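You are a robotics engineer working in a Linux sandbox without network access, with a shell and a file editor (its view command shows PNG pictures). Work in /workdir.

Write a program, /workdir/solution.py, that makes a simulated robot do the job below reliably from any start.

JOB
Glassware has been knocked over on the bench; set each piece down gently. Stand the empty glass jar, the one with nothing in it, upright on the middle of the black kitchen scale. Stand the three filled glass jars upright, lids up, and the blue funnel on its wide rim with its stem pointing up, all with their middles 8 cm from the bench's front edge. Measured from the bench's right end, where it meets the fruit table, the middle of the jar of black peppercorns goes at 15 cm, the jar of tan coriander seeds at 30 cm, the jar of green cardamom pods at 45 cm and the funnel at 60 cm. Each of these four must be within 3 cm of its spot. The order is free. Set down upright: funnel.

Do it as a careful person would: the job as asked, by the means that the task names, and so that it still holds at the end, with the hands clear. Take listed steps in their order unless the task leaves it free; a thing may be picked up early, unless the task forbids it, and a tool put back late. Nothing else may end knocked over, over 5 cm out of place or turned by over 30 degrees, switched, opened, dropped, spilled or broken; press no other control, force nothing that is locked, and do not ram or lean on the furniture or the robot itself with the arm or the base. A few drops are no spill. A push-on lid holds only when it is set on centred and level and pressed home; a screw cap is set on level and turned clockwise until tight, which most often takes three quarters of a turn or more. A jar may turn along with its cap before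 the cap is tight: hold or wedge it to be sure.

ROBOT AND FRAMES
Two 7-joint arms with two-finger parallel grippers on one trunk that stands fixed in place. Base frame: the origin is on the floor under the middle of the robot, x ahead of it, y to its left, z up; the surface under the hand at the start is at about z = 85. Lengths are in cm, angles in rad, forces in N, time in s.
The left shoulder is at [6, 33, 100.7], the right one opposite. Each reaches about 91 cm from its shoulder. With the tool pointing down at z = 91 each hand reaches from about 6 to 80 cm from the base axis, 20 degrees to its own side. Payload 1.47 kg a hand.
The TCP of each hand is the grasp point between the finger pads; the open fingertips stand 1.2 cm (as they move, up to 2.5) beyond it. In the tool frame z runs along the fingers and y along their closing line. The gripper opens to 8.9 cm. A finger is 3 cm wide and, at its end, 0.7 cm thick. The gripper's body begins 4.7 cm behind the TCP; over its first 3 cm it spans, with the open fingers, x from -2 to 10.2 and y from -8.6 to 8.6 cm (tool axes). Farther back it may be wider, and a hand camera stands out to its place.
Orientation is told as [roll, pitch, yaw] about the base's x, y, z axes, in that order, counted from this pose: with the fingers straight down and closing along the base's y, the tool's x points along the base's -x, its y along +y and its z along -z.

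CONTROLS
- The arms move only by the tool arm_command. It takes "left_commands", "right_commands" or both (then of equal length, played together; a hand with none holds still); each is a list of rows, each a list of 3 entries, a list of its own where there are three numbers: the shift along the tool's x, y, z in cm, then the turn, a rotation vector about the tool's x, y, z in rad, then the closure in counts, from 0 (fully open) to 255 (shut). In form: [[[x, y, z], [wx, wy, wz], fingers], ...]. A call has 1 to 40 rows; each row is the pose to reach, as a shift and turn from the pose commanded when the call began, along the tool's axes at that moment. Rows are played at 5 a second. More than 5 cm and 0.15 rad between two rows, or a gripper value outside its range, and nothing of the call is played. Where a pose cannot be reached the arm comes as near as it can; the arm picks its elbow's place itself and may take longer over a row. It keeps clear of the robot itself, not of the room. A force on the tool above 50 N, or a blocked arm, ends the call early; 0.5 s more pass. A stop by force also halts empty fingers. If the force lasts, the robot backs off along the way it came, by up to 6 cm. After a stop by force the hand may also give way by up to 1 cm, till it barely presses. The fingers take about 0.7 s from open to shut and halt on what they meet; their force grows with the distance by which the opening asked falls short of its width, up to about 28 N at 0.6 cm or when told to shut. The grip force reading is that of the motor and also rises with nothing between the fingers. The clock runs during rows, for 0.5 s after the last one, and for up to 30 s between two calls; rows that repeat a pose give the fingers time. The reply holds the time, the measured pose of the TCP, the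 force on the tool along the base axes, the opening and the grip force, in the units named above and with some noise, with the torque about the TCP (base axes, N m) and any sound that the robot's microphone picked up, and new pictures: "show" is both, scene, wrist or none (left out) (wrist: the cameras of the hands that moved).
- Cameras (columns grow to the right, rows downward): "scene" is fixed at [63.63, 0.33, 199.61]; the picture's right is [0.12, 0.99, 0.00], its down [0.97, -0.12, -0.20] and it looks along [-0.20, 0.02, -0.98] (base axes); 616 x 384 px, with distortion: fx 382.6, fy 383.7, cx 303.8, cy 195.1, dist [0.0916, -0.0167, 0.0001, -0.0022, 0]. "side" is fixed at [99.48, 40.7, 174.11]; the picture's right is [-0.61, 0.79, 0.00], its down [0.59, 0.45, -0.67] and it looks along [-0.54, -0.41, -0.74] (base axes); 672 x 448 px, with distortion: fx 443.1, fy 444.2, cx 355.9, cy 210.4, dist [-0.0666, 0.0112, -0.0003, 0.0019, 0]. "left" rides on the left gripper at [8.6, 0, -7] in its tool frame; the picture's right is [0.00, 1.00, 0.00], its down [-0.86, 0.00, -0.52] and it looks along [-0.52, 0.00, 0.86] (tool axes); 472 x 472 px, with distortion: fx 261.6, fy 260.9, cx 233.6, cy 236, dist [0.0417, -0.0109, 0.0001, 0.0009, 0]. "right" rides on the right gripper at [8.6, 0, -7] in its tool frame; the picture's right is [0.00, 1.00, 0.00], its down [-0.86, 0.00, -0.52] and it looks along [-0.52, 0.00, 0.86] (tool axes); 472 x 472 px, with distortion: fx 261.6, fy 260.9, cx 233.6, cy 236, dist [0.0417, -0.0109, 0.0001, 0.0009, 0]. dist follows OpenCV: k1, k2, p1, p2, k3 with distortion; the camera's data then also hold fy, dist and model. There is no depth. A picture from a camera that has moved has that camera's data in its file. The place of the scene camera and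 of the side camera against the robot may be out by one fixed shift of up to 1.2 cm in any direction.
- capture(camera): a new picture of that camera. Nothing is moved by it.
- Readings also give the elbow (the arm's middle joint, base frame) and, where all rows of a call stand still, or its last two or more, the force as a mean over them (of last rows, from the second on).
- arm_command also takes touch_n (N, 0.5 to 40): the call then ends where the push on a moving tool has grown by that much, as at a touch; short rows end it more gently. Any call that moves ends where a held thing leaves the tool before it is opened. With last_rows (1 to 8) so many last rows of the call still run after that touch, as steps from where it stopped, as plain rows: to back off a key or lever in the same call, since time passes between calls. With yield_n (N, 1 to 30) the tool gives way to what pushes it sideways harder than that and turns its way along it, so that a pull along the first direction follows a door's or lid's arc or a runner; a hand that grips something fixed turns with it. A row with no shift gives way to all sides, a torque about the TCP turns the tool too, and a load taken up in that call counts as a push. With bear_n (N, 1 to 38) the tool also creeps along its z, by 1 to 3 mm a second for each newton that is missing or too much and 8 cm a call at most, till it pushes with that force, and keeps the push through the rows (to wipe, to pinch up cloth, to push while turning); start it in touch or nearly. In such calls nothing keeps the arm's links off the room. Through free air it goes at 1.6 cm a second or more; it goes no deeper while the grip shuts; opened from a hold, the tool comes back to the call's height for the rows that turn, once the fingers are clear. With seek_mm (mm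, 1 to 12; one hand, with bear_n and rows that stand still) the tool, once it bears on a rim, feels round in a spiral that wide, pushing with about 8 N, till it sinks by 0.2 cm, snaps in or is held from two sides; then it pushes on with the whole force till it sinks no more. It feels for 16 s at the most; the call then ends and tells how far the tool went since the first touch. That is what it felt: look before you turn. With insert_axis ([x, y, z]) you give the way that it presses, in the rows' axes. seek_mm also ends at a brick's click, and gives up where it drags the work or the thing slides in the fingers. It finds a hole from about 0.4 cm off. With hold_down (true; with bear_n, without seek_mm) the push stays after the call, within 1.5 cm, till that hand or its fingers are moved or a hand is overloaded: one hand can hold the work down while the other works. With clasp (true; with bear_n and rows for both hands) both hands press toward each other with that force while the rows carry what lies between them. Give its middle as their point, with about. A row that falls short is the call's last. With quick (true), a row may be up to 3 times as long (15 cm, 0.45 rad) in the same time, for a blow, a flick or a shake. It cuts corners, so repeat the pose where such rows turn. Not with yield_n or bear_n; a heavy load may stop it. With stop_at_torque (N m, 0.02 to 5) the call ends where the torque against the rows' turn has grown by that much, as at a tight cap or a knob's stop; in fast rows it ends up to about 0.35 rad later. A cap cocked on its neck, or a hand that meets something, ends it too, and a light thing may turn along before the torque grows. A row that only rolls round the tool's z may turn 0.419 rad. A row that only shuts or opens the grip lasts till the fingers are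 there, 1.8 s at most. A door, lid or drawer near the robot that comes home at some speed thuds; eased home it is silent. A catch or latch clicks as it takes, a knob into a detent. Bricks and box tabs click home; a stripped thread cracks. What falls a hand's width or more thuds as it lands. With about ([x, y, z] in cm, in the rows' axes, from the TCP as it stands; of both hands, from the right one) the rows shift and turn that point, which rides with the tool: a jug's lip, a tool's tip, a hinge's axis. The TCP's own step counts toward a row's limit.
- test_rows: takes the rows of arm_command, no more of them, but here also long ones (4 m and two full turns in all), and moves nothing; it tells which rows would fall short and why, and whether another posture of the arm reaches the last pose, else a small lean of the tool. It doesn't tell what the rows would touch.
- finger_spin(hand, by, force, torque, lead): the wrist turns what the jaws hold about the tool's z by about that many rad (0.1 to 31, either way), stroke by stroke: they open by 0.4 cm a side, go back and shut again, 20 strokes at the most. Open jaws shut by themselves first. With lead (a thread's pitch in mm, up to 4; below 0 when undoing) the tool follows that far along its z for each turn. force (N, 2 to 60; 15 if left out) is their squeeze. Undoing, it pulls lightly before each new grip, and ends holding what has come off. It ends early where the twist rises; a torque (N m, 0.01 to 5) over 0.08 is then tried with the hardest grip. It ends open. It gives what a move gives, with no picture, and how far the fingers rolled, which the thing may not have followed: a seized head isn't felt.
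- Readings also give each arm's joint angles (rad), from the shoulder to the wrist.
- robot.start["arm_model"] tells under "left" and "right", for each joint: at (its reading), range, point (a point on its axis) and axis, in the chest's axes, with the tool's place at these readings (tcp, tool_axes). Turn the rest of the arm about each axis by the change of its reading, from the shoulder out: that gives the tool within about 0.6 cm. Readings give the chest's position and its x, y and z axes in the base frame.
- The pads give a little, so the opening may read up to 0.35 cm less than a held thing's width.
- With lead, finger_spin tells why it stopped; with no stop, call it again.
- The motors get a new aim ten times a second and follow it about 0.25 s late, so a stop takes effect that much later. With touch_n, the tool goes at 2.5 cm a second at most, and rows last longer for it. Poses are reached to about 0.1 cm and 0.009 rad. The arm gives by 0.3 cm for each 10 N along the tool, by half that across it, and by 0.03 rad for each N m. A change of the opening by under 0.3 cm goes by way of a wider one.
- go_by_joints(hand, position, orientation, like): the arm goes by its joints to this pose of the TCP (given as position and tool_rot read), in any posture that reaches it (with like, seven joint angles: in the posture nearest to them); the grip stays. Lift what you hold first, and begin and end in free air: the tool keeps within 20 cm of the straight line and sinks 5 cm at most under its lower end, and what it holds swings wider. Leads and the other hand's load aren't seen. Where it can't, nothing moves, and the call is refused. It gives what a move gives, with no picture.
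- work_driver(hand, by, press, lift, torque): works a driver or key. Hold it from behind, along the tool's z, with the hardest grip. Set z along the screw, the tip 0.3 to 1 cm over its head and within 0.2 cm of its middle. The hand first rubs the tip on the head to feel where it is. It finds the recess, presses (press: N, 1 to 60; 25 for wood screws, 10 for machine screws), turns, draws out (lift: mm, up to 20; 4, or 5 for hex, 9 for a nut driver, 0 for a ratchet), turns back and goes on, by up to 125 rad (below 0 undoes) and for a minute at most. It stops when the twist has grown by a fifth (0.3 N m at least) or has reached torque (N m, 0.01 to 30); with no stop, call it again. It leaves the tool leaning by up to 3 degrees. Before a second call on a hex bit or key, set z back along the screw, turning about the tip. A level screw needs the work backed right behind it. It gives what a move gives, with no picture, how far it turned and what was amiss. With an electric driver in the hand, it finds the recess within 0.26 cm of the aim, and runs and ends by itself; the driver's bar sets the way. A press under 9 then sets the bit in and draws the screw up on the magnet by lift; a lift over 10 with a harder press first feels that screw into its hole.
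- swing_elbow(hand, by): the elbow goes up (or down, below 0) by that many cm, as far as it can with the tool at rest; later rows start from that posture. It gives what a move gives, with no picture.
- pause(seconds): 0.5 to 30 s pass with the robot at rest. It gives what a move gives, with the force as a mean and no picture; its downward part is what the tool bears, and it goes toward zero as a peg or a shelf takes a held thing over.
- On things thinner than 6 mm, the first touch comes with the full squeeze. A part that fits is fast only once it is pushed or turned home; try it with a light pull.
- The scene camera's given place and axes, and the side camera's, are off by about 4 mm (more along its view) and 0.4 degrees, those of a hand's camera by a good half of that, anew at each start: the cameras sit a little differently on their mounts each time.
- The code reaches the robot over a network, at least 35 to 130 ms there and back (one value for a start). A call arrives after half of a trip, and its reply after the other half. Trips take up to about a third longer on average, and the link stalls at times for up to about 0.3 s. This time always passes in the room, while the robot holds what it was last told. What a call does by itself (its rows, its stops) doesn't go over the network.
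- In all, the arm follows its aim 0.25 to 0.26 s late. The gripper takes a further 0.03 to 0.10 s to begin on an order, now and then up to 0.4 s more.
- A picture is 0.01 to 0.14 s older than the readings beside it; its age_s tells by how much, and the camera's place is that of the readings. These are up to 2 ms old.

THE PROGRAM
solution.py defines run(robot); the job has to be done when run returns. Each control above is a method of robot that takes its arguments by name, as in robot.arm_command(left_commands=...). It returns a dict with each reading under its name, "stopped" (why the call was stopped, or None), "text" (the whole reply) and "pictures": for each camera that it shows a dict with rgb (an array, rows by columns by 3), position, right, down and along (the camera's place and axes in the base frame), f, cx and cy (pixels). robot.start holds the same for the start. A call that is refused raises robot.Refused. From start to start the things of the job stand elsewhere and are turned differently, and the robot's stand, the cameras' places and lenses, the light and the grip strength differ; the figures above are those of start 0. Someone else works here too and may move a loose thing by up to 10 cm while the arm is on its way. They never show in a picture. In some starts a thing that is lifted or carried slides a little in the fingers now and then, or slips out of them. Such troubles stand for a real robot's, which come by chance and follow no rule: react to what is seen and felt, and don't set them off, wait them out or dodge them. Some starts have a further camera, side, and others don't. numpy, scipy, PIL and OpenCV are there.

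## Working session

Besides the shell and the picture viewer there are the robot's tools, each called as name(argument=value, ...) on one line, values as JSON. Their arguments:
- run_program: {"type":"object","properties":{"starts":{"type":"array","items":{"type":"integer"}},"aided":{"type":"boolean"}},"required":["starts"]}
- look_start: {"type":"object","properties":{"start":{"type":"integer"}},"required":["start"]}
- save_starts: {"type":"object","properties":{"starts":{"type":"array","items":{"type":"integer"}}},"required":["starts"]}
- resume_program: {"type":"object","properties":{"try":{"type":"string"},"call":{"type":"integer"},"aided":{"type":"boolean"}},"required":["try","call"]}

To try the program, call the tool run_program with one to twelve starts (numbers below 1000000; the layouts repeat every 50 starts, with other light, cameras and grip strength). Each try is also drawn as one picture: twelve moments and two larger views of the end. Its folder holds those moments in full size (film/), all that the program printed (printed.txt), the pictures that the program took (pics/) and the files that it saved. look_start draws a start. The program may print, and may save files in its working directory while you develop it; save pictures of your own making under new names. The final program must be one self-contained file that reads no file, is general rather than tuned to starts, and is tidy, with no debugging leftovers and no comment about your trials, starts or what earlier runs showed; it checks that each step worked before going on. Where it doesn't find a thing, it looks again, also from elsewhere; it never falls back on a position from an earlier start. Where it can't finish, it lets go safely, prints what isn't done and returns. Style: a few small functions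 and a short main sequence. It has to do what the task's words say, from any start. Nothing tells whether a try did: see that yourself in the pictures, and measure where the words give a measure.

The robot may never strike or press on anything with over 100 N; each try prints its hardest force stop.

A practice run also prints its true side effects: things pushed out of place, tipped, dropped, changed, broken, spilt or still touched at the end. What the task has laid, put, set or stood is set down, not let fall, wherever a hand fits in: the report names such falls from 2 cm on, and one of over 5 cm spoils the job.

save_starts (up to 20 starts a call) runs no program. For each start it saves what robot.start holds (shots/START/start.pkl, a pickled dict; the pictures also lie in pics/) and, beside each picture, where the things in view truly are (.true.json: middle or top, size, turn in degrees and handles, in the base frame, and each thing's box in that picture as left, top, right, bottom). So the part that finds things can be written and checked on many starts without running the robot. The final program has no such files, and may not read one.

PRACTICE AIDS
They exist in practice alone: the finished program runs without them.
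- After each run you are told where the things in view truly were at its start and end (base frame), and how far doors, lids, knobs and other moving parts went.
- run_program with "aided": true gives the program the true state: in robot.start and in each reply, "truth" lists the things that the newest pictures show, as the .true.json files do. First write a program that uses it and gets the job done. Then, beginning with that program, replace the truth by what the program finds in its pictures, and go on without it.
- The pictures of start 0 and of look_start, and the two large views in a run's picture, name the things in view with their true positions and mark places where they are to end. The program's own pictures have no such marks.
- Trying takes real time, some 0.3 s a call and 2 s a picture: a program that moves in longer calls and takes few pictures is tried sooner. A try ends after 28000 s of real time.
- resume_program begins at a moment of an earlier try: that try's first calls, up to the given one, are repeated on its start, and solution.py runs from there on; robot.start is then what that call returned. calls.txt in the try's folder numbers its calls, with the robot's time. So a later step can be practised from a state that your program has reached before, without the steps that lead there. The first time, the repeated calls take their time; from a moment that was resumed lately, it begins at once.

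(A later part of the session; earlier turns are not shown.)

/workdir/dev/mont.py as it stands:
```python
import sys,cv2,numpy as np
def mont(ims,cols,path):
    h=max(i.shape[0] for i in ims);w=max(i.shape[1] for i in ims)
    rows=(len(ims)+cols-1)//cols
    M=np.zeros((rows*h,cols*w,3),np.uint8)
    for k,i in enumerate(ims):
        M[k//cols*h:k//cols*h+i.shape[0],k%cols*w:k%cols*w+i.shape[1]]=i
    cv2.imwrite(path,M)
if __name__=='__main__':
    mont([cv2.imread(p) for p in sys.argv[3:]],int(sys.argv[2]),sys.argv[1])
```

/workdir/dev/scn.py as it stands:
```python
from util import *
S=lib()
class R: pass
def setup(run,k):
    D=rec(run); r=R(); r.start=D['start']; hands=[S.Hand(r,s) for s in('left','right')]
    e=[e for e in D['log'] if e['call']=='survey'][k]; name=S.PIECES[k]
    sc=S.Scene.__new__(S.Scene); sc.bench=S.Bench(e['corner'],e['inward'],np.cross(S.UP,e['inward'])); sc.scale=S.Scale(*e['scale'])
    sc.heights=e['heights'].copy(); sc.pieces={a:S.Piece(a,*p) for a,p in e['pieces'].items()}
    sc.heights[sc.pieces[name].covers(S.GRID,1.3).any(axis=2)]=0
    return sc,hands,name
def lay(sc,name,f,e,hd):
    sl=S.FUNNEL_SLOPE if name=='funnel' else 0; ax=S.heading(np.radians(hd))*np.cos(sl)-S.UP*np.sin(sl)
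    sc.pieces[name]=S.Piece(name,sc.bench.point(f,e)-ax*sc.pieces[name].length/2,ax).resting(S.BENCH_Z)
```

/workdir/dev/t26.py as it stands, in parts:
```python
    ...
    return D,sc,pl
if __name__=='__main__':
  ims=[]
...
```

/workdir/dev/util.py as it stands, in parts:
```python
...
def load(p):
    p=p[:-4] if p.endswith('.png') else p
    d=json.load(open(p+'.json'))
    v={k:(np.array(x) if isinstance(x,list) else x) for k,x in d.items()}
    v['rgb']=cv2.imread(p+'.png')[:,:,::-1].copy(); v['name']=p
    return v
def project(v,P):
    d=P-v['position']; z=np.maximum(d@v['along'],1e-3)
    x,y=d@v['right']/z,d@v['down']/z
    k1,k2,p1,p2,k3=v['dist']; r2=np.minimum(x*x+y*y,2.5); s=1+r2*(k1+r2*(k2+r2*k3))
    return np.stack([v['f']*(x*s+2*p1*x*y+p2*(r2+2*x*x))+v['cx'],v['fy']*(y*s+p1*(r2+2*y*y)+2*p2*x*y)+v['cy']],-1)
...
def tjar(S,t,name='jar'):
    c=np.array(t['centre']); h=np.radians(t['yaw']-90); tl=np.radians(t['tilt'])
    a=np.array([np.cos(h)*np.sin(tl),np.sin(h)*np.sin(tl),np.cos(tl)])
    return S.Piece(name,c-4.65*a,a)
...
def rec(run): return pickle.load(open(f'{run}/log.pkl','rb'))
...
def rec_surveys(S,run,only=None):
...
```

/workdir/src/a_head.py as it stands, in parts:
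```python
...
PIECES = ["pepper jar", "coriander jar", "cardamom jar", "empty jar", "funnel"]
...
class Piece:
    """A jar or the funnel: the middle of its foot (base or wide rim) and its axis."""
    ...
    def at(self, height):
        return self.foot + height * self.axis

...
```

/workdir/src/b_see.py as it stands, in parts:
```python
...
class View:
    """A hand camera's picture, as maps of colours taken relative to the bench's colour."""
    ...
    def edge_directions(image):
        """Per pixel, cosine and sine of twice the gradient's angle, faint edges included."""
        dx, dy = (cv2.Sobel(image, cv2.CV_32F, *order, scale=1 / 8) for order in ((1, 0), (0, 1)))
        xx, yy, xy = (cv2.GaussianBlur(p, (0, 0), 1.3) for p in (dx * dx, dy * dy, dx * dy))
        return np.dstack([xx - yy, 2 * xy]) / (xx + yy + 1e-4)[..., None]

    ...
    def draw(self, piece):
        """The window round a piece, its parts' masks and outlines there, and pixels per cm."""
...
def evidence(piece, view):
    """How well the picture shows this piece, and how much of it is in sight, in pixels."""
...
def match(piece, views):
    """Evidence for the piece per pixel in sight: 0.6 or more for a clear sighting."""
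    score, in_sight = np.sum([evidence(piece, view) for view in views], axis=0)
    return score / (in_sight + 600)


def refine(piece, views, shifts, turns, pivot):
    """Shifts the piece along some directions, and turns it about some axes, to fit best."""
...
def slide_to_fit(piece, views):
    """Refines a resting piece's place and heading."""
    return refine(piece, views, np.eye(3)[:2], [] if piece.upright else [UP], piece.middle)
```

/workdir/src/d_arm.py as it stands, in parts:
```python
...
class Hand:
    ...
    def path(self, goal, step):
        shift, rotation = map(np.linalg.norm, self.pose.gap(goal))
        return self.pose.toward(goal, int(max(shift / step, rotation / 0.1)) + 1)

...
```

run_program(starts=[19,17,23,24,25], aided=true)

```text
start 19: the program ran to its end; ended at 716 s after 309 calls; force stops 0; side effects: none; picture: runs/012_start19/film.png
truly, at the start (base frame, cm): glass spice jar middle [53.1, 6.9, 87.7], turned -90.0 degrees; kitchen scale pan top [40.8, 33.0, 86.8], turned -90.0 degrees; glass spice jar middle [54.1, -8.9, 87.7], turned -90.0 degrees; packing bench top [40.0, 55.0, 85.0], turned -90.0 degrees; glass spice jar middle [62.0, -20.2, 87.7], turned 0.0 degrees; glass spice jar middle [70.9, -19.1, 89.6], turned -16.0 degrees; funnel middle [73.3, 24.4, 87.4], turned -8.0 degrees; lid middle [48.9, 6.9, 87.7], turned -90.0 degrees; kitchen scale tare button middle [30.4, 27.5, 86.9], slid to -0.0 (shut 0.0, open 0.2); lid middle [49.9, -8.9, 87.7], turned -90.0 degrees; kitchen scale middle [39.0, 33.0, 85.9], turned -90.0 degrees
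truly, at the end (base frame, cm): glass spice jar middle [39.6, 33.1, 91.4], turned 73.0 degrees; kitchen scale pan top [40.8, 33.0, 86.8], turned -90.0 degrees; glass spice jar middle [34.6, -2.5, 89.6], turned 79.0 degrees; packing bench top [40.0, 55.0, 85.0], turned -90.0 degrees; glass spice jar middle [34.3, -17.5, 89.6], turned -151.0 degrees; glass spice jar middle [34.7, -32.5, 89.6], turned 38.0 degrees; funnel middle [35.6, 12.0, 91.2], turned -68.0 degrees; lid middle [39.6, 33.1, 95.7], turned 73.0 degrees; lid middle [34.7, -32.5, 93.9], turned 38.0 degrees; lid middle [34.3, -17.5, 93.9], turned -151.0 degrees; kitchen scale middle [39.0, 33.0, 85.9], turned -90.0 degrees; kitchen scale tare button middle [30.4, 27.5, 86.9], slid to -0.0 (shut 0.0, open 0.2); papaya middle [59.7, -63.2, 94.7], turned -172.0 degrees; papaya middle [43.4, -64.5, 86.1], turned 89.0 degrees; papaya middle [35.3, -65.3, 84.5], turned -90.0 degrees; flour scoop middle [64.0, 47.5, 87.1], turned 0.0 degrees
truly, parts that move: kitchen scale tare button slides from 0 (shut) to 2 (open) mm: -0 at the start, -0 to -0 on the way, -0 at the end; cash box lid turns from 0 (shut) to 105 (open) degrees: -0 at the start, -0 to -0 on the way, -0 at the end; cash box key turns from 0 (shut) to -90 (open) degrees: -90 at the start, -90 to -90 on the way, -90 at the end
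laid pepp [12. 16.] 114
laid cori [12. 32.] 163
laid card [ 8. 48.] -25
laid empt [24. 53.] -15
laid funn [19. 62.] 10
Looking again, as the funnel is not where it was seen
Looking again, as the funnel is not where it was seen
Looking again, as the left hand did not arrive: stopped in row 4 (left hand): the held thing left the tool; the commanded pose is now the measured one
All five pieces are in place.

start 17: the program ran to its end; ended at 660 s after 268 calls; force stops 0; side effects: none; picture: runs/012_start17/film.png
truly, at the start (base frame, cm): glass spice jar middle [48.1, 1.9, 87.7], turned -90.0 degrees; kitchen scale pan top [35.8, 28.0, 86.8], turned -90.0 degrees; glass spice jar middle [49.1, -13.8, 87.7], turned -90.0 degrees; packing bench top [35.0, 50.0, 85.0], turned -90.0 degrees; glass spice jar middle [57.0, -25.1, 87.7], turned 0.0 degrees; glass spice jar middle [64.9, -25.4, 89.6], turned -5.0 degrees; funnel middle [68.3, 19.4, 87.4], turned -8.0 degrees; lid middle [43.8, 1.9, 87.7], turned -90.0 degrees; lid middle [44.9, -13.8, 87.7], turned -90.0 degrees; kitchen scale tare button middle [25.4, 22.5, 86.9], slid to -0.0 (shut 0.0, open 0.2); lid middle [64.9, -25.4, 93.9], turned -5.0 degrees
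truly, at the end (base frame, cm): glass spice jar middle [35.5, 28.5, 91.4], turned -68.0 degrees; kitchen scale pan top [35.8, 28.0, 86.8], turned -90.0 degrees; glass spice jar middle [30.1, -6.2, 89.6], turned 54.0 degrees; packing bench top [35.0, 50.0, 85.0], turned -90.0 degrees; glass spice jar middle [30.4, -21.3, 89.6], turned -155.0 degrees; glass spice jar middle [30.1, -36.4, 89.6], turned 19.0 degrees; funnel middle [30.6, 9.4, 91.2], turned 110.0 degrees; lid middle [30.1, -36.4, 93.9], turned 19.0 degrees; lid middle [35.5, 28.5, 95.7], turned -68.0 degrees; lid middle [30.4, -21.3, 93.9], turned -155.0 degrees; kitchen scale middle [34.0, 28.0, 85.9], turned -90.0 degrees; kitchen scale tare button middle [25.4, 22.5, 86.9], slid to -0.0 (shut 0.0, open 0.2); flour scoop middle [59.0, 42.5, 87.1], turned 0.0 degrees; chickpea tub middle [57.0, 55.0, 88.8], turned -90.0 degrees; papaya middle [54.7, -68.2, 94.7], turned -172.0 degrees; lid middle [30.1, -6.2, 93.9], turned 54.0 degrees
truly, parts that move: kitchen scale tare button slides from 0 (shut) to 2 (open) mm: -0 at the start, -0 to -0 on the way, -0 at the end; cash box lid turns from 0 (shut) to 105 (open) degrees: -0 at the start, -0 to -0 on the way, -0 at the end; cash box key turns from 0 (shut) to -90 (open) degrees: -90 at the start, -90 to -90 on the way, -90 at the end
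laid pepp [23. 18.] 117
scramble: the right hand did not arrive: stopped in row 5 (right hand): the held thing left the tool; the commanded pose is now the measured one
scramble: the right hand did not arrive: it fell short
laid empt [25. 63.] -143
laid funn [43. 71.] -60
Looking again, as the funnel has slipped
Looking again, as the left hand did not arrive: stopped in row 16 (left hand): the held thing left the tool; the commanded pose is now the measured one
All five pieces are in place.

start 23: the program ran to its end; ended at 563 s after 236 calls; force stops 0; side effects: none; picture: runs/012_start23/film.png
truly, at the start (base frame, cm): glass spice jar middle [48.1, 6.9, 87.7], turned -90.0 degrees; kitchen scale pan top [35.8, 33.0, 86.8], turned -90.0 degrees; glass spice jar middle [49.1, -8.8, 87.7], turned -90.0 degrees; packing bench top [35.0, 55.0, 85.0], turned -90.0 degrees; glass spice jar middle [57.0, -20.2, 87.7], turned 0.0 degrees; glass spice jar middle [70.2, -23.4, 89.6], turned 36.0 degrees; funnel middle [68.3, 24.4, 87.4], turned -8.0 degrees; lid middle [43.9, 6.9, 87.7], turned -90.0 degrees; kitchen scale tare button middle [25.4, 27.5, 86.9], slid to -0.0 (shut 0.0, open 0.2); kitchen scale middle [34.0, 33.0, 85.9], turned -90.0 degrees; lid middle [44.9, -8.8, 87.7], turned -90.0 degrees
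truly, at the end (base frame, cm): glass spice jar middle [35.6, 33.0, 91.4], turned 49.0 degrees; kitchen scale pan top [35.8, 33.0, 86.8], turned -90.0 degrees; glass spice jar middle [30.7, -1.7, 89.6], turned -77.0 degrees; packing bench top [35.0, 55.0, 85.0], turned -90.0 degrees; glass spice jar middle [30.2, -16.9, 89.6], turned 160.0 degrees; glass spice jar middle [30.0, -31.8, 89.6], turned 139.0 degrees; funnel middle [29.5, 13.7, 91.2], turned 138.0 degrees; lid middle [35.6, 33.0, 95.7], turned 49.0 degrees; lid middle [30.0, -31.8, 93.9], turned 139.0 degrees; lid middle [30.2, -16.9, 93.9], turned 160.0 degrees; kitchen scale middle [34.0, 33.0, 85.9], turned -90.0 degrees; kitchen scale tare button middle [25.4, 27.5, 86.9], slid to -0.0 (shut 0.0, open 0.2); papaya middle [54.7, -63.2, 94.7], turned -172.0 degrees; flour scoop middle [59.0, 47.5, 87.1], turned 0.0 degrees; papaya middle [38.4, -64.5, 86.1], turned 89.0 degrees; chickpea tub middle [57.0, 60.0, 88.8], turned -90.0 degrees
truly, parts that move: kitchen scale tare button slides from 0 (shut) to 2 (open) mm: -0 at the start, -0 to -0 on the way, -0 at the end; cash box lid turns from 0 (shut) to 105 (open) degrees: -0 at the start, -0 to -0 on the way, -0 at the end; cash box key turns from 0 (shut) to -90 (open) degrees: -90 at the start, -90 to -90 on the way, -90 at the end
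laid pepp [29. 13.] -177
laid cori [20. 25.] -176
laid card [22. 41.] -151
laid empt [20. 63.] -60
laid funn [39. 70.] -176
All five pieces are in place.

start 24: the program ran to its end; ended at 552 s after 236 calls; force stops 0; side effects: none; picture: runs/012_start24/film.png
truly, at the start (base frame, cm): glass spice jar middle [53.1, 1.9, 87.7], turned -90.0 degrees; kitchen scale pan top [40.8, 28.0, 86.8], turned -90.0 degrees; glass spice jar middle [54.1, -13.8, 87.7], turned -90.0 degrees; packing bench top [40.0, 50.0, 85.0], turned -90.0 degrees; glass spice jar middle [62.0, -25.2, 87.7], turned 0.0 degrees; glass spice jar middle [70.8, -23.9, 89.6], turned -170.0 degrees; funnel middle [73.3, 19.4, 87.4], turned -8.0 degrees; kitchen scale tare button middle [30.4, 22.5, 86.9], slid to -0.0 (shut 0.0, open 0.2); lid middle [48.9, 1.9, 87.7], turned -90.0 degrees
truly, at the end (base frame, cm): glass spice jar middle [40.5, 28.0, 91.4], turned -105.0 degrees; kitchen scale pan top [40.8, 28.0, 86.8], turned -90.0 degrees; glass spice jar middle [35.0, -6.8, 89.6], turned 7.0 degrees; packing bench top [40.0, 50.0, 85.0], turned -90.0 degrees; glass spice jar middle [35.0, -21.9, 89.6], turned -173.0 degrees; glass spice jar middle [35.0, -36.8, 89.6], turned -65.0 degrees; funnel middle [34.5, 9.0, 91.2], turned 128.0 degrees; lid middle [35.0, -36.8, 93.9], turned -65.0 degrees; lid middle [40.5, 28.0, 95.7], turned -105.0 degrees; lid middle [35.0, -21.9, 93.9], turned -173.0 degrees; kitchen scale middle [39.0, 28.0, 85.9], turned -90.0 degrees; kitchen scale tare button middle [30.4, 22.5, 86.9], slid to -0.0 (shut 0.0, open 0.2); lid middle [35.0, -6.8, 93.9], turned 7.0 degrees; flour scoop middle [64.0, 42.5, 87.1], turned 0.0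 degrees; chickpea tub middle [62.0, 55.0, 88.8], turned -90.0 degrees; papaya middle [59.7, -68.2, 94.7], turned -172.0 degrees
truly, parts that move: kitchen scale tare button slides from 0 (shut) to 2 (open) mm: -0 at the start, -0 to -0 on the way, -0 at the end; cash box lid turns from 0 (shut) to 105 (open) degrees: -0 at the start, -0 to -0 on the way, -0 at the end; cash box key turns from 0 (shut) to -90 (open) degrees: -90 at the start, -90 to -90 on the way, -90 at the end
laid pepp [23. 19.] 120
laid cori [13. 26.] -108
laid card [14. 45.] -65
laid empt [25. 63.] 122
laid funn [41. 65.] 86
All five pieces are in place.

start 25: the program ran to its end; ended at 754 s after 271 calls; force stops 0; side effects: none; picture: runs/012_start25/film.png
truly, at the start (base frame, cm): glass spice jar middle [48.1, 1.9, 87.7], turned -90.0 degrees; kitchen scale pan top [35.8, 28.0, 86.8], turned -90.0 degrees; glass spice jar middle [49.1, -13.8, 87.7], turned -90.0 degrees; packing bench top [35.0, 50.0, 85.0], turned -90.0 degrees; glass spice jar middle [57.0, -25.2, 87.7], turned 0.0 degrees; glass spice jar middle [67.1, -28.4, 89.6], turned 130.0 degrees; funnel middle [68.3, 19.4, 87.4], turned -8.0 degrees; lid middle [43.9, 1.9, 87.7], turned -90.0 degrees; kitchen scale tare button middle [25.4, 22.5, 86.9], slid to -0.0 (shut 0.0, open 0.2); lid middle [44.9, -13.8, 87.7], turned -90.0 degrees; kitchen scale middle [34.0, 28.0, 85.9], turned -90.0 degrees
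truly, at the end (base frame, cm): glass spice jar middle [34.8, 27.7, 91.4], turned -176.0 degrees; kitchen scale pan top [35.8, 28.0, 86.8], turned -90.0 degrees; glass spice jar middle [29.6, -6.7, 89.6], turned 31.0 degrees; packing bench top [35.0, 50.0, 85.0], turned -90.0 degrees; glass spice jar middle [30.2, -22.1, 90.0], turned 131.0 degrees; glass spice jar middle [30.0, -36.9, 89.6], turned -18.0 degrees; funnel middle [29.8, 8.7, 91.2], turned 130.0 degrees; lid middle [30.0, -36.9, 93.9], turned -18.0 degrees; lid middle [34.8, 27.7, 95.7], turned -176.0 degrees; kitchen scale middle [34.0, 28.0, 85.9], turned -90.0 degrees; lid middle [30.2, -22.1, 85.7], turned 131.0 degrees; kitchen scale tare button middle [25.4, 22.5, 86.9], slid to -0.0 (shut 0.0, open 0.2); flour scoop middle [59.0, 42.5, 87.1], turned 0.0 degrees; chickpea tub middle [57.0, 55.0, 88.8], turned -90.0 degrees; lid middle [29.6, -6.7, 93.9], turned 31.0 degrees; papaya middle [54.7, -68.2, 94.7], turned -172.0 degrees
truly, parts that move: kitchen scale tare button slides from 0 (shut) to 2 (open) mm: -0 at the start, -0 to -0 on the way, -0 at the end; cash box lid turns from 0 (shut) to 105 (open) degrees: -0 at the start, -0 to -0 on the way, -0 at the end; cash box key turns from 0 (shut) to -90 (open) degrees: -90 at the start, -90 to -90 on the way, -90 at the end
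laid pepp [ 9. 17.] -31
laid cori [28. 26.] 177
laid card [11. 46.] -44
laid empt [20. 57.] 19
laid funn [37. 68.] 54
Looking again, as the left arm cannot take the funnel that way
Looking again, as the coriander jar has slipped
All five pieces are in place.
```

```bash
cd /workdir && python3 dev/ev3.py runs/012_start25 | cut -c1-170; python3 - <<'E'
import sys; sys.path.insert(0,'dev')
from util import *
D=rec('runs/012_start25')
for i,e in enumerate(D['log']):
    if e['call']=='survey': p=e['pieces'].get('coriander jar'); print(i,p[0].round(1),p[1].round(2))
E
```

```text
140 scrambled
151 PLAN pepp right [ 27. -34.  88.] (149, 25) roll 0.00 (89, -65) [ 30. -36.  91.] 4.5 2.8
178 PLAN card right [30. -3. 88.] (316, -55) roll 0.00 (316, 35) [30. -7. 91.] 4.5 2.1
205 PLAN empt left [37.  5. 88.] (19, -35) roll 0.00 (79, 55) [35. 27. 93.] 4.5 3.1
232 PLAN funn left [55. 10. 90.] (55, -55) roll 0.00 (235, 58) [31.  9. 95.] 6 3.2
    235 left hand would fall short: row 8, 9, 10 (row 8: joint 2, 7 at its end (1 is at the shoulder); short by 0.7 cm and 0.838 rad; anot
245 PLAN cori right [ 46. -26.  88.] (177, 15) roll 0.00 (147, -75) [ 29. -22.  91.] 4.5 5.2
    259 #217 STOP ['rest', 'rise'] in row 3 (right hand): the held thing left the tool; t t 615.2 [36.09, 41.98, 120.03] w 8.88 [-0.3, 0.5, -0.2]
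269 PLAN funn left [55. 10. 90.] (55, -55) roll 0.00 (175, 58) [31.  8. 95.] 8 3.3
298 PLAN cori right [ 46. -26.  88.] (176, 15) roll 0.00 (326, -75) [ 31. -22.  91.] 3 5.2
9 [ 57.  -20.6  87.6] [ 0.01 -1.    0.  ]
35 [ 57.  -20.6  87.6] [ 0.01 -1.    0.  ]
66 [ 45.7 -25.9  87.6] [ 1.   -0.05  0.  ]
92 [ 45.7 -25.9  87.6] [ 1.   -0.05  0.  ]
118 [ 45.7 -25.9  87.6] [ 1.   -0.05  0.  ]
150 [ 45.7 -25.9  87.6] [ 1.   -0.05  0.  ]
177 [ 45.7 -25.9  87.6] [ 1.   -0.06  0.  ]
204 [ 45.7 -25.9  87.6] [ 1.   -0.05  0.  ]
231 [ 45.7 -25.9  87.6] [ 1.   -0.05  0.  ]
244 [ 45.7 -25.9  87.6] [ 1.   -0.05  0.  ]
268 [ 45.5 -25.9  87.6] [ 1.   -0.07  0.  ]
297 [ 45.5 -25.9  87.6] [ 1.   -0.07  0.  ]
324 [ 30.5 -22.1  85. ] [0. 0. 1.]
```

```bash
cd /workdir && cat > dev/t29.py <<'E'
from scn import *
D=rec('runs/012_start25'); ims=[]
for sv in rec_surveys(S,'runs/012_start25',only=[35,297,324]):
    V=sv['V']; p=S.Piece('jar',*sv['got']['pieces']['coriander jar']); q=S.Piece('jar',p.at(9.5),-p.axis)
    if not p.upright: q=S.slide_to_fit(q,V)
    print(sv['i'],S.match(p,V),S.match(q,V))
    best=sorted(V,key=lambda v:-S.evidence(p,v)[1])[:4]
    for v in best:
        c=v.project(p.middle).astype(int); M=np.array([[2.4,0,(50-c[0])*2.4],[0,2.4,(50-c[1])*2.4]])
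        ims.append(cv2.warpAffine(v.camera['rgb'][:,:,::-1].copy(),M,(240,240),flags=cv2.INTER_CUBIC))
    for v in best[:2]:
        c=v.project(p.middle).astype(int); M=np.array([[2.4,0,(50-c[0])*2.4],[0,2.4,(50-c[1])*2.4]])
        ims.append(cv2.warpAffine(cv2.cvtColor(((v.lid+1)*127).astype(np.uint8),cv2.COLOR_GRAY2BGR),M,(240,240)))
mont(ims,6,'out/a.png')
E
python3 dev/t29.py
```

```text
35 0.6665563401301776 0.6447366254031855
297 0.6637490348912848 0.642868278510674
324 0.6358047132820921 0.8338036554688267
```

View /workdir/out/a.png

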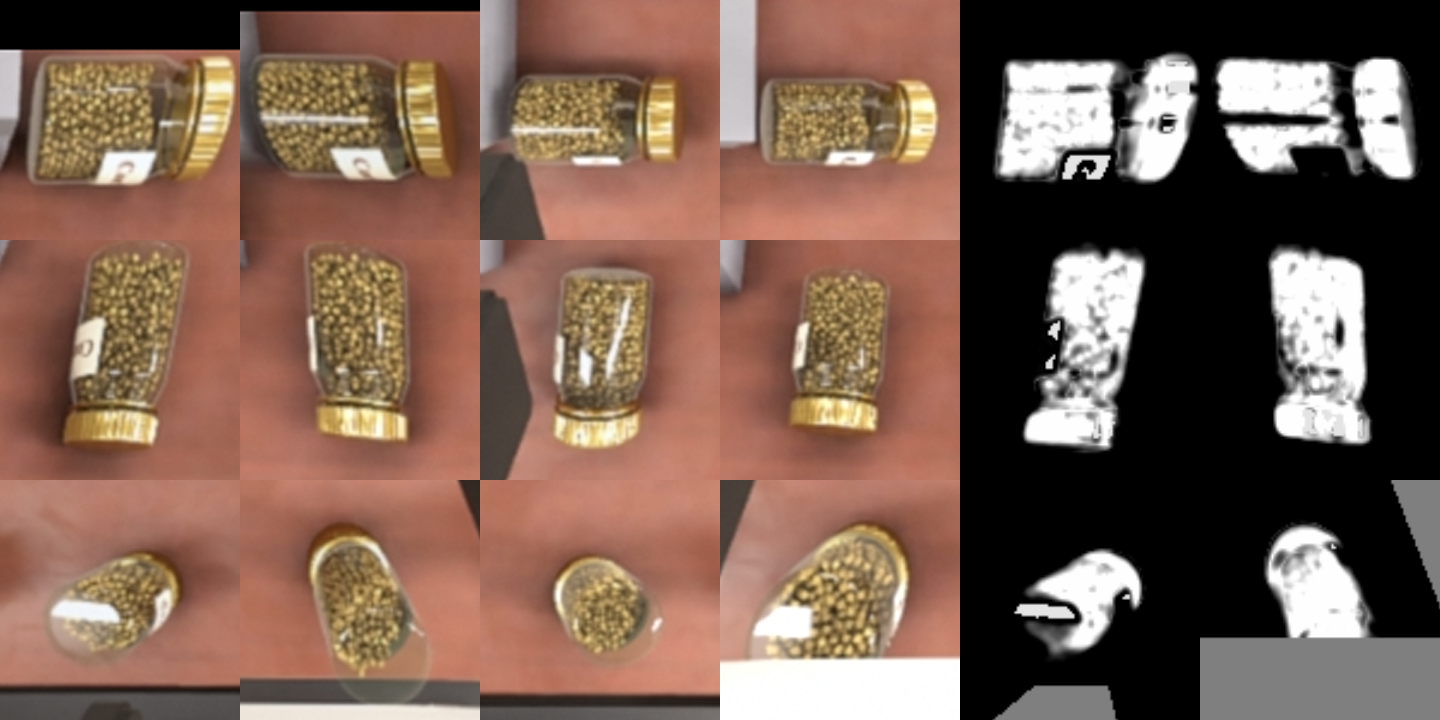

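```bash
cd /workdir && cat > dev/mkset.py <<'E'
# crops of every distinct true jar pose, with the ten survey views
from scn import *
import sys
runs=sorted(glob.glob('runs/00[89]_*')+glob.glob('runs/01[012]_*'))[int(sys.argv[1])::2]; OUT=[]
for run in runs:
    D=rec(run); L=D['log']; done=[]; want=[]
    for i,e in enumerate(L):
        if e['call']=='survey':
            new=[(k,p) for k,p in e['pieces'].items() if k!='funnel' and not any(k==a and np.linalg.norm(p[0]-b[0])<2 and p[1]@b[1]>.9 for a,b in done)]
            if new: done+=new; want.append((i,new))
    W=dict(want)
    for sv in rec_surveys(S,run,only=list(W)):
        TJ=[tjar(S,t) for t in sv['truth'] if t['name']=='glass spice jar']
        for k,p in W[sv['i']]:
            p=S.Piece(k,*p); t=min(TJ,key=lambda t:np.linalg.norm(t.middle-p.middle))
            if np.linalg.norm(t.middle-p.middle)>2: continue
            ok=p.axis@t.axis>0
            OUT.append(dict(run=run,i=sv['i'],name=k,foot=p.foot,axis=p.axis,ok=ok))
pickle.dump(OUT,open(f'out/set{sys.argv[1]}.pkl','wb')); print(len(OUT),[(o['run'],o['i'],o['name']) for o in OUT if not o['ok']])
E
export OMP_NUM_THREADS=1; python3 dev/mkset.py 0 & python3 dev/mkset.py 1; wait
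cat > dev/feat.py <<'E'
from scn import *
import sys,itertools
SET=pickle.load(open(f'out/set{sys.argv[1]}.pkl','rb')); OUT=[]
for run,G in itertools.groupby(SET,key=lambda o:o['run']):
    G=list(G)
    for sv in rec_surveys(S,run,only=[o['i'] for o in G]):
        for o in G:
            if o['i']!=sv['i']: continue
            p=S.Piece(o['name'],o['foot'],o['axis']); q=S.Piece(o['name'],p.at(9.5),-p.axis)
            if not o['ok']: p,q=q,p
            crops=[]
            for v in sv['V']:
                a,b=v.draw(p),v.draw(q)
                if a is None or b is None or S.evidence(p,v)[1]<200: continue
                w=tuple(slice(min(x.start,y.start),max(x.stop,y.stop)) for x,y in zip(a[0],b[0])); M=[]
                for d in (a,b):
                    for m in d[1]: f=np.zeros(v.open.shape,np.float32); f[d[0]]=m; M.append(f[w]>.5)
                ax=v.project(p.at(9))-v.project(p.at(0.5))
                crops.append(dict(rgb=v.camera['rgb'][w].copy(),col=v.hand.bench_colour.copy(),open=v.open[w].copy(),M=M,zoom=a[3],ax=ax/np.linalg.norm(ax),top=np.percentile(v.camera['rgb'][...,0],99.9)))
            OUT.append(dict(o,up=abs(p.axis[2])>.9,az=p.axis[2],crops=crops,m=(S.match(p,sv['V']),S.match(q,sv['V']))))
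pickle.dump(OUT,open(f'out/feat{sys.argv[1]}.pkl','wb'))
E
python3 dev/feat.py 0 & python3 dev/feat.py 1; wait; ls -la out/feat*
```

```text
136 [('runs/008_start9', 113, 'empty jar'), ('runs/010_start13', 61, 'coriander jar'), ('runs/011_start17', 35, 'pepper jar'), ('runs/011_start17', 61, 'coriander jar'), ('runs/011_start17', 270, 'empty jar'), ('runs/011_start20', 35, 'pepper jar'), ('runs/011_start20', 61, 'coriander jar'), ('runs/012_start19', 35, 'pepper jar'), ('runs/012_start24', 61, 'coriander jar')]
143 [('runs/010_start11', 61, 'coriander jar'), ('runs/010_start14', 61, 'coriander jar'), ('runs/010_start16', 61, 'coriander jar'), ('runs/011_start19', 35, 'pepper jar'), ('runs/011_start21', 304, 'pepper jar'), ('runs/012_start17', 35, 'pepper jar'), ('runs/012_start23', 35, 'pepper jar'), ('runs/012_start25', 66, 'coriander jar'), ('runs/012_start25', 324, 'coriander jar')]
-rw-r--r-- 1 agent agent 33235272 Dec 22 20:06 out/feat0.pkl
-rw-r--r-- 1 agent agent 31302016 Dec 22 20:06 out/feat1.pkl
```

```bash
cd /workdir && cat > dev/t30.py <<'E'
from scn import *
F=pickle.load(open('out/feat0.pkl','rb'))+pickle.load(open('out/feat1.pkl','rb'))
for o in F:
    if not o['ok'] and 'start25' not in o['run']:
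        o['m']=o['m'][::-1]; o['az']=-o['az']
        for c in o['crops']: c['M']=c['M'][2:]+c['M'][:2]
def maps(c):
    rgb=cv2.GaussianBlur(c['rgb'].astype(np.float32),(0,0),.8)
    red,green,blue=np.log((rgb+4)/(c['col']+4)).transpose(2,0,1); pale=green-red; yellow=.02+.39*pale-(blue-green); light=rgb.sum(2)/c['col'].sum()
    return rgb,pale,yellow,light
if __name__=='__main__':
  for up in (False,True):
    for name in S.PIECES[:4]:
        G=[o for o in F if o['name']==name and o['up']==up]; d=np.array([o['m'][0]-o['m'][1] for o in G]); print('\n',name,up,len(G),'margin',np.sort(d)[:4],np.median(d).round(2))
        if name!='coriander jar': continue
        rows=[]
        for o in G:
            acc=[[],[]]
            for c in o['crops']:
                rgb,pale,yellow,light=maps(c); k=np.ones((3,3),np.uint8)
                g=S.View.edge_directions(np.log(light+.2)); a=2*np.arctan2(c['ax'][1],c['ax'][0]); rib=-(g[...,0]*np.cos(a)+g[...,1]*np.sin(a))
                raw=np.log(c['rgb'].astype(np.float32).sum(2)+20); rough=np.abs(cv2.GaussianBlur(raw,(0,0),.7)-cv2.GaussianBlur(raw,(0,0),2))
                ml=(cv2.erode(c['M'][1].astype(np.uint8),k)>0)&~c['M'][3]&c['open']; mb=(cv2.erode(c['M'][3].astype(np.uint8),k)>0)&~c['M'][1]&c['open']
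                for j,m in enumerate((ml,mb)): acc[j].append(np.stack([pale,yellow,light,yellow*light,rib,rough,np.hypot(g[...,0],g[...,1])],-1)[m])
            rows.append([np.vstack(a).mean(0) for a in acc])
        rows=np.array(rows)
        for j,n in enumerate('pale yellow light y*l rib rough coh'.split()):
            dd=rows[:,0,j]-rows[:,1,j]; print('  %-6s lid'%n,np.percentile(rows[:,0,j],[0,50,100]),'base',np.percentile(rows[:,1,j],[0,50,100]),'diff',np.percentile(dd,[0,10,50,100]),'z %.1f'%(dd.mean()/dd.std()))
E
python3 dev/t30.py
```

```text
 pepper jar False 16 margin [0.5  0.56 0.57 0.58] 0.62

 coriander jar False 43 margin [-0.15  0.01  0.05  0.07] 0.17
  pale   lid [0.17 0.23 0.28] base [0.24 0.28 0.31] diff [-0.12 -0.11 -0.05  0.03] z -1.3
  yellow lid [0.3  0.43 0.49] base [0.24 0.31 0.38] diff [-0.07  0.03  0.13  0.23] z 2.1
  light  lid [1.02 1.14 1.33] base [0.84 0.97 1.29] diff [-0.26  0.02  0.17  0.37] z 1.4
  y*l    lid [0.35 0.48 0.55] base [0.21 0.28 0.42] diff [-0.07  0.09  0.2   0.28] z 2.7
  rib    lid [-0.41 -0.17  0.12] base [-0.16  0.    0.18] diff [-0.45 -0.36 -0.19  0.25] z -1.4
  rough  lid [0.06 0.1  0.15] base [0.06 0.09 0.13] diff [-0.    0.    0.01  0.03] z 1.4
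  coh    lid [0.5  0.69 0.72] base [0.46 0.56 0.71] diff [-0.21  0.09  0.13  0.26] z 1.9

 cardamom jar False 41 margin [0.39 0.42 0.44 0.46] 0.57

 empty jar False 46 margin [0.57 0.58 0.58 0.59] 0.65

 pepper jar True 54 margin [0.76 0.77 0.77 0.78] 0.97

 coriander jar True 27 margin [0.02 0.2  0.23 0.24] 0.4
  pale   lid [0.22 0.35 0.4 ] base [0.23 0.26 0.3 ] diff [-0.08  0.05  0.09  0.15] z 2.1
  yellow lid [0.19 0.29 0.37] base [0.22 0.3  0.35] diff [-0.11 -0.08 -0.02  0.12] z -0.2
  light  lid [0.96 1.87 2.02] base [0.84 0.95 1.24] diff [-0.29  0.67  0.9   1.08] z 3.3
  y*l    lid [0.27 0.41 0.68] base [0.22 0.27 0.31] diff [0.04 0.06 0.15 0.37] z 1.9
  rib    lid [-0.1   0.03  0.12] base [-0.31 -0.01  0.09] diff [-0.14 -0.07  0.02  0.33] z 0.4
  rough  lid [0.02 0.04 0.1 ] base [0.04 0.08 0.14] diff [-0.1  -0.06 -0.04  0.04] z -1.5
  coh    lid [0.42 0.55 0.7 ] base [0.5  0.57 0.71] diff [-0.22 -0.13 -0.02  0.13] z -0.4

 cardamom jar True 27 margin [0.4  0.4  0.43 0.44] 0.54

 empty jar True 25 margin [0.63 0.65 0.68 0.75] 0.83
```

```bash
cd /workdir && cat > dev/t31.py <<'E'
from t30 import *
G=sorted([o for o in F if o['name']=='coriander jar'],key=lambda o:o['m'][0]-o['m'][1])[:6]; ims=[]
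for o in G:
    print(o['run'],o['i'],o['ok'],o['up'],np.round(o['m'],2))
    for c in sorted(o['crops'],key=lambda c:-(c['open']&(c['M'][0]|c['M'][1])).sum())[:4]:
        im=cv2.resize(c['rgb'][:,:,::-1],None,fx=1.7,fy=1.7,interpolation=cv2.INTER_CUBIC); m=cv2.resize(c['M'][1].astype(np.uint8),im.shape[1::-1],interpolation=cv2.INTER_NEAREST)
        cv2.drawContours(im,cv2.findContours(m,cv2.RETR_EXTERNAL,cv2.CHAIN_APPROX_NONE)[0],-1,(255,255,0),1)
        t=np.zeros((170,170,3),np.uint8); t[:min(170,im.shape[0]),:min(170,im.shape[1])]=im[:170,:170]; ims.append(t)
mont(ims,8,'out/a.png')
E
python3 dev/t31.py
```

```text
runs/012_start25 66 False False [0.55 0.7 ]
runs/010_start14 61 False False [0.57 0.56]
runs/008_start9 63 True True [0.79 0.77]
runs/012_start19 61 True False [0.58 0.53]
runs/011_start19 61 True False [0.6  0.53]
runs/011_start20 61 False False [0.63 0.55]
```

View /workdir/out/a.png

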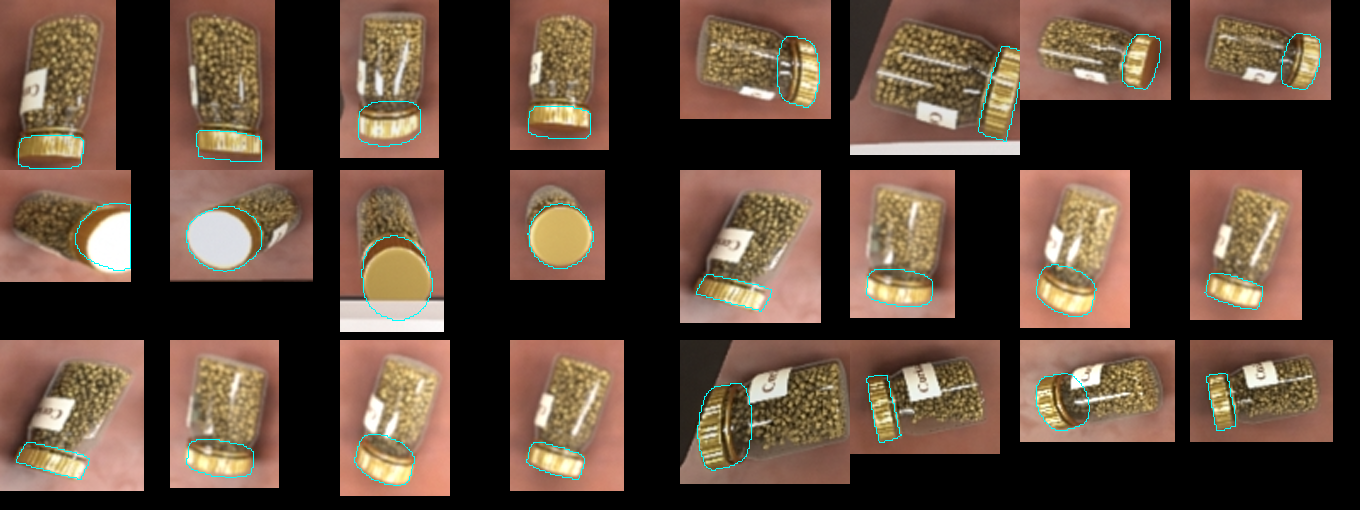

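```bash
cd /workdir && cat > dev/t32.py <<'E'
from t30 import *
def feats(o):
    acc=[[],[]]
    for c in o['crops']:
        rgb,pale,yellow,light=maps(c); k=np.ones((3,3),np.uint8)
        raw=np.log(c['rgb'].astype(np.float32)[...,:2].sum(2)+20); dx,dy=cv2.Sobel(raw,cv2.CV_32F,1,0,scale=1/8),cv2.Sobel(raw,cv2.CV_32F,0,1,scale=1/8)
        par=np.abs(dx*c['ax'][0]+dy*c['ax'][1]); per=np.abs(-dx*c['ax'][1]+dy*c['ax'][0])
        yl=np.clip(yellow,0,1)*light; n=int(.5*c['zoom'])|1; op=cv2.morphologyEx(light,cv2.MORPH_OPEN,np.ones((n,n),np.uint8))
        for j,m in enumerate((c['M'][1]&c['open'],c['M'][3]&c['open'])): acc[j].append(np.stack([yl,yl**2,light*(yellow>.12),op*(yellow>.12),(per-par)*(yellow>.12)*light,np.clip(yellow,0,1),np.clip(yellow,0,1)*light**2],-1)[m])
    return [np.vstack(a).mean(0) for a in acc]
N='yl yl2 light open rib yellow yll'.split()
for up in (False,True):
  for name in S.PIECES[:4]:
    G=[o for o in F if o['name']==name and o['up']==up]
    if not G: continue
    rows=np.array([feats(o) for o in G]); print(name,up,len(G))
    for j,n in enumerate(N):
        if name!='coriander jar' and n not in('yl','yl2','yll'): continue
        dd=np.log(rows[:,0,j]/rows[:,1,j]) if n!='rib' else (rows[:,0,j]-rows[:,1,j])*10; w=G[dd.argmin()]
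        print('  %-6s'%n,np.sort(dd)[:4],np.median(dd).round(2),'z %.1f'%(dd.mean()/dd.std()),w['run'][5:],w['i'])
E
python3 dev/t32.py
```

```text
pepper jar False 16
  yl     [1.66 1.69 1.72 1.73] 1.86 z 13.6 012_start19 35
  yl2    [3.51 3.57 3.6  3.62] 3.87 z 15.8 012_start19 35
  yll    [2.07 2.11 2.16 2.19] 2.46 z 10.5 012_start19 35
coriander jar False 43
  yl     [-0.14  0.03  0.22  0.22] 0.53 z 2.7 010_start14 87
  yl2    [-0.49  0.27  0.44  0.45] 1.02 z 2.8 010_start14 87
  light  [-0.1   0.14  0.14  0.15] 0.33 z 2.8 010_start14 87
  open   [-0.14  0.15  0.16  0.16] 0.34 z 2.8 010_start14 87
  rib    [-0.58 -0.46 -0.43 -0.4 ] -0.24 z -1.9 012_start24 61
  yellow [-0.22  0.07  0.1   0.1 ] 0.35 z 2.1 012_start25 66
  yll    [-0.44  0.35  0.36  0.36] 0.77 z 2.7 010_start14 87
cardamom jar False 41
  yl     [-0.33 -0.27 -0.21 -0.19] -0.02 z -0.1 010_start13 87
  yl2    [-0.68 -0.54 -0.51 -0.45] -0.16 z -0.8 010_start13 87
  yll    [-0.28 -0.26 -0.22 -0.2 ] 0.27 z 0.8 012_start25 92
empty jar False 46
  yl     [1.21 1.26 1.28 1.31] 1.7 z 8.2 012_start25 118
  yl2    [2.54 2.55 2.57 2.6 ] 3.45 z 8.4 012_start25 118
  yll    [1.2  1.26 1.31 1.31] 2.06 z 5.3 012_start23 113
pepper jar True 54
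  yl     [0.22 0.24 0.32 0.33] 0.75 z 2.4 012_start19 172
  yl2    [0.26 0.27 0.44 0.48] 1.01 z 2.4 012_start19 172
  yll    [0.3  0.32 0.53 0.53] 0.91 z 2.7 012_start19 172
coriander jar True 27
  yl     [0.1  0.11 0.15 0.17] 0.29 z 2.6 012_start25 324
  yl2    [0.11 0.28 0.38 0.44] 0.67 z 3.1 012_start25 324
  light  [-0.12 -0.07 -0.05 -0.04] 0.07 z 0.7 010_start14 185
  open   [-0.09 -0.05 -0.04 -0.02] 0.08 z 0.9 010_start14 185
  rib    [-0.07 -0.07 -0.06 -0.05] 0.04 z 0.5 011_start22 246
  yellow [-0.24 -0.22 -0.12 -0.1 ] 0.0 z 0.1 008_start18 63
  yll    [0.01 0.22 0.4  0.43] 0.55 z 3.1 012_start25 324
cardamom jar True 27
  yl     [-0.5  -0.49 -0.48 -0.36] -0.1 z -0.4 008_start12 90
  yl2    [-0.69 -0.63 -0.48 -0.42] 0.01 z 0.1 009_start6 114
  yll    [-0.21 -0.19 -0.14 -0.13] 0.35 z 1.1 009_start6 114
empty jar True 25
  yl     [-0.03  0.16  0.16  0.22] 0.39 z 2.1 012_start23 253
  yl2    [0.11 0.18 0.22 0.31] 0.46 z 2.0 012_start23 253
  yll    [-0.03  0.15  0.23  0.23] 0.49 z 1.9 012_start23 253
```

```bash
cd /workdir && cat > dev/feat.py <<'E'
from scn import *
import sys,itertools
SET=pickle.load(open(f'out/set{sys.argv[1]}.pkl','rb')); OUT=[]
for run,G in itertools.groupby(SET,key=lambda o:o['run']):
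    G=list(G)
    for sv in rec_surveys(S,run,only=[o['i'] for o in G]):
        for o in G:
            if o['i']!=sv['i']: continue
            p=S.Piece(o['name'],o['foot'],o['axis']); q=S.Piece(o['name'],p.at(9.5),-p.axis)
            q=S.refine(q,sv['V'],np.eye(3)[:2],[] if p.upright else [S.UP],q.middle)
            flipped=o['name']=='coriander jar' and (run[5:],o['i']) in(('012_start25',66),('012_start25',324),('010_start14',87))
            if flipped: p,q=q,p
            crops=[]
            for v in sv['V']:
                a,b=v.draw(p),v.draw(q)
                if a is None or b is None: continue
                w=tuple(slice(min(x.start,y.start),max(x.stop,y.stop)) for x,y in zip(a[0],b[0])); M=[]
                for d in (a,b):
                    for m in d[1]: f=np.zeros(v.open.shape,np.float32); f[d[0]]=m; M.append(f[w]>.5)
                ax=v.project(p.at(9))-v.project(p.at(0.5))
                crops.append(dict(rgb=v.camera['rgb'][w].copy(),col=v.hand.bench_colour.copy(),open=v.open[w].copy(),M=M,zoom=a[3],ax=ax/np.linalg.norm(ax),gold=v.gold[w].astype(np.float16),lid=v.lid[w].astype(np.float16)))
            OUT.append(dict(o,ok=True,up=abs(p.axis[2])>.9,az=p.axis[2],crops=crops,m=(S.match(p,sv['V']),S.match(q,sv['V']))))
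pickle.dump(OUT,open(f'out/feat{sys.argv[1]}.pkl','wb'))
E
export OMP_NUM_THREADS=1; python3 dev/feat.py 0 & python3 dev/feat.py 1; wait
cat > dev/t32.py <<'E'
from t30 import *
def feats(o):
    acc=[[],[]]
    for c in o['crops']:
        rgb,pale,yellow,light=maps(c); g=c['gold'].astype(float); l=np.maximum(c['lid'].astype(float),0); y=np.clip(yellow,0,1); L=np.minimum(light,2)
        n=int(.5*c['zoom'])|1; op=cv2.morphologyEx(L,cv2.MORPH_OPEN,np.ones((n,n),np.uint8))
        red=rgb[...,0]/c['col'][0]; chroma=np.maximum((rgb[...,0]+rgb[...,1])/2/c['col'][:2].mean()-rgb[...,2]/c['col'][2]*.9,0)
        X=np.stack([g*y*L**2,g*y*L**3,l*np.clip(L-.8,0,1),l*np.clip(op-.8,0,1),l*np.clip(op-.9,0,.5),g*y*op**3,l*np.clip(red-.8,0,1),l*red**4,g*y*red**4],-1)
        for j,m in enumerate((c['M'][1]&c['open'],c['M'][3]&c['open'])): acc[j].append(X[m])
    return [np.vstack(a).mean(0)+.003 for a in acc]
N='gyl2 gyl3 lL lop lop9 gyop3 lred lred4 gyred4'.split()
for up in (False,True):
  for name in S.PIECES[:4]:
    G=[o for o in F if o['name']==name and o['up']==up]
    if not G: continue
    rows=np.array([feats(o) for o in G]); print(name,up,len(G),'match margin',np.sort([o['m'][0]-o['m'][1] for o in G])[:4])
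    DD=np.log(rows[:,0]/rows[:,1])
    if name!='coriander jar': print('    min',DD.min(0)); continue
    for j,n in enumerate(N):
        dd=DD[:,j]; w=G[dd.argmin()]
        print('  %-6s'%n,np.sort(dd)[:4],np.median(dd).round(2),'z %.1f'%(dd.mean()/dd.std()),w['run'][5:],w['i'])
E
python3 dev/t32.py
```

```text
pepper jar False 16 match margin [0.5  0.55 0.56 0.57]
    min [ 4.68  4.91  0.18  0.11  0.38  4.88 -0.   -0.82  4.72]
coriander jar False 43 match margin [-0.08 -0.08 -0.05  0.  ]
  gyl2   [0.16 0.28 0.3  0.31] 0.77 z 2.9 012_start25 66
  gyl3   [0.45 0.51 0.52 0.53] 1.09 z 3.5 012_start25 66
  lL     [0.38 0.44 0.47 0.53] 1.03 z 3.1 010_start11 61
  lop    [0.42 0.61 0.63 0.64] 1.22 z 3.1 010_start11 61
  lop9   [0.5  0.67 0.76 0.83] 1.59 z 3.1 010_start11 61
  gyop3  [0.54 0.57 0.58 0.61] 1.19 z 3.7 012_start25 66
  lred   [0.62 0.65 0.68 0.68] 1.49 z 3.2 010_start11 61
  lred4  [0.64 0.67 0.68 0.69] 1.34 z 3.6 011_start20 61
  gyred4 [0.65 0.67 0.68 0.8 ] 1.43 z 3.7 012_start25 66
cardamom jar False 41 match margin [0.38 0.42 0.42 0.45]
    min [1.37 1.53 1.43 1.45 1.42 1.55 1.8  1.9  1.93]
empty jar False 46 match margin [0.56 0.56 0.57 0.57]
    min [4.65 4.85 2.71 2.71 2.73 4.79 2.74 3.03 4.61]
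pepper jar True 54 match margin [0.65 0.67 0.69 0.7 ]
    min [0.16 0.16 0.6  0.6  0.51 0.16 0.58 0.61 0.15]
coriander jar True 27 match margin [-0.04  0.17  0.17  0.2 ]
  gyl2   [0.09 0.29 0.33 0.36] 0.59 z 2.7 012_start25 324
  gyl3   [0.08 0.31 0.41 0.43] 0.71 z 2.7 012_start25 324
  lL     [-0.09  0.54  0.68  0.77] 1.14 z 3.1 012_start25 324
  lop    [-0.15  0.57  0.72  0.82] 1.21 z 3.1 012_start25 324
  lop9   [-0.1   0.57  0.73  0.83] 1.19 z 3.2 012_start25 324
  gyop3  [0.05 0.33 0.44 0.45] 0.73 z 2.7 012_start25 324
  lred   [-0.1   0.58  0.7   0.83] 1.26 z 3.2 012_start25 324
  lred4  [-0.14  0.66  0.7   0.71] 1.27 z 3.0 012_start25 324
  gyred4 [0.11 0.29 0.46 0.46] 0.83 z 2.8 012_start25 324
cardamom jar True 27 match margin [0.36 0.37 0.37 0.38]
    min [0.03 0.16 0.89 0.91 0.91 0.17 0.83 0.72 0.41]
empty jar True 25 match margin [0.62 0.62 0.66 0.72]
    min [0.11 0.12 0.35 0.35 0.39 0.12 0.31 0.24 0.1 ]
```

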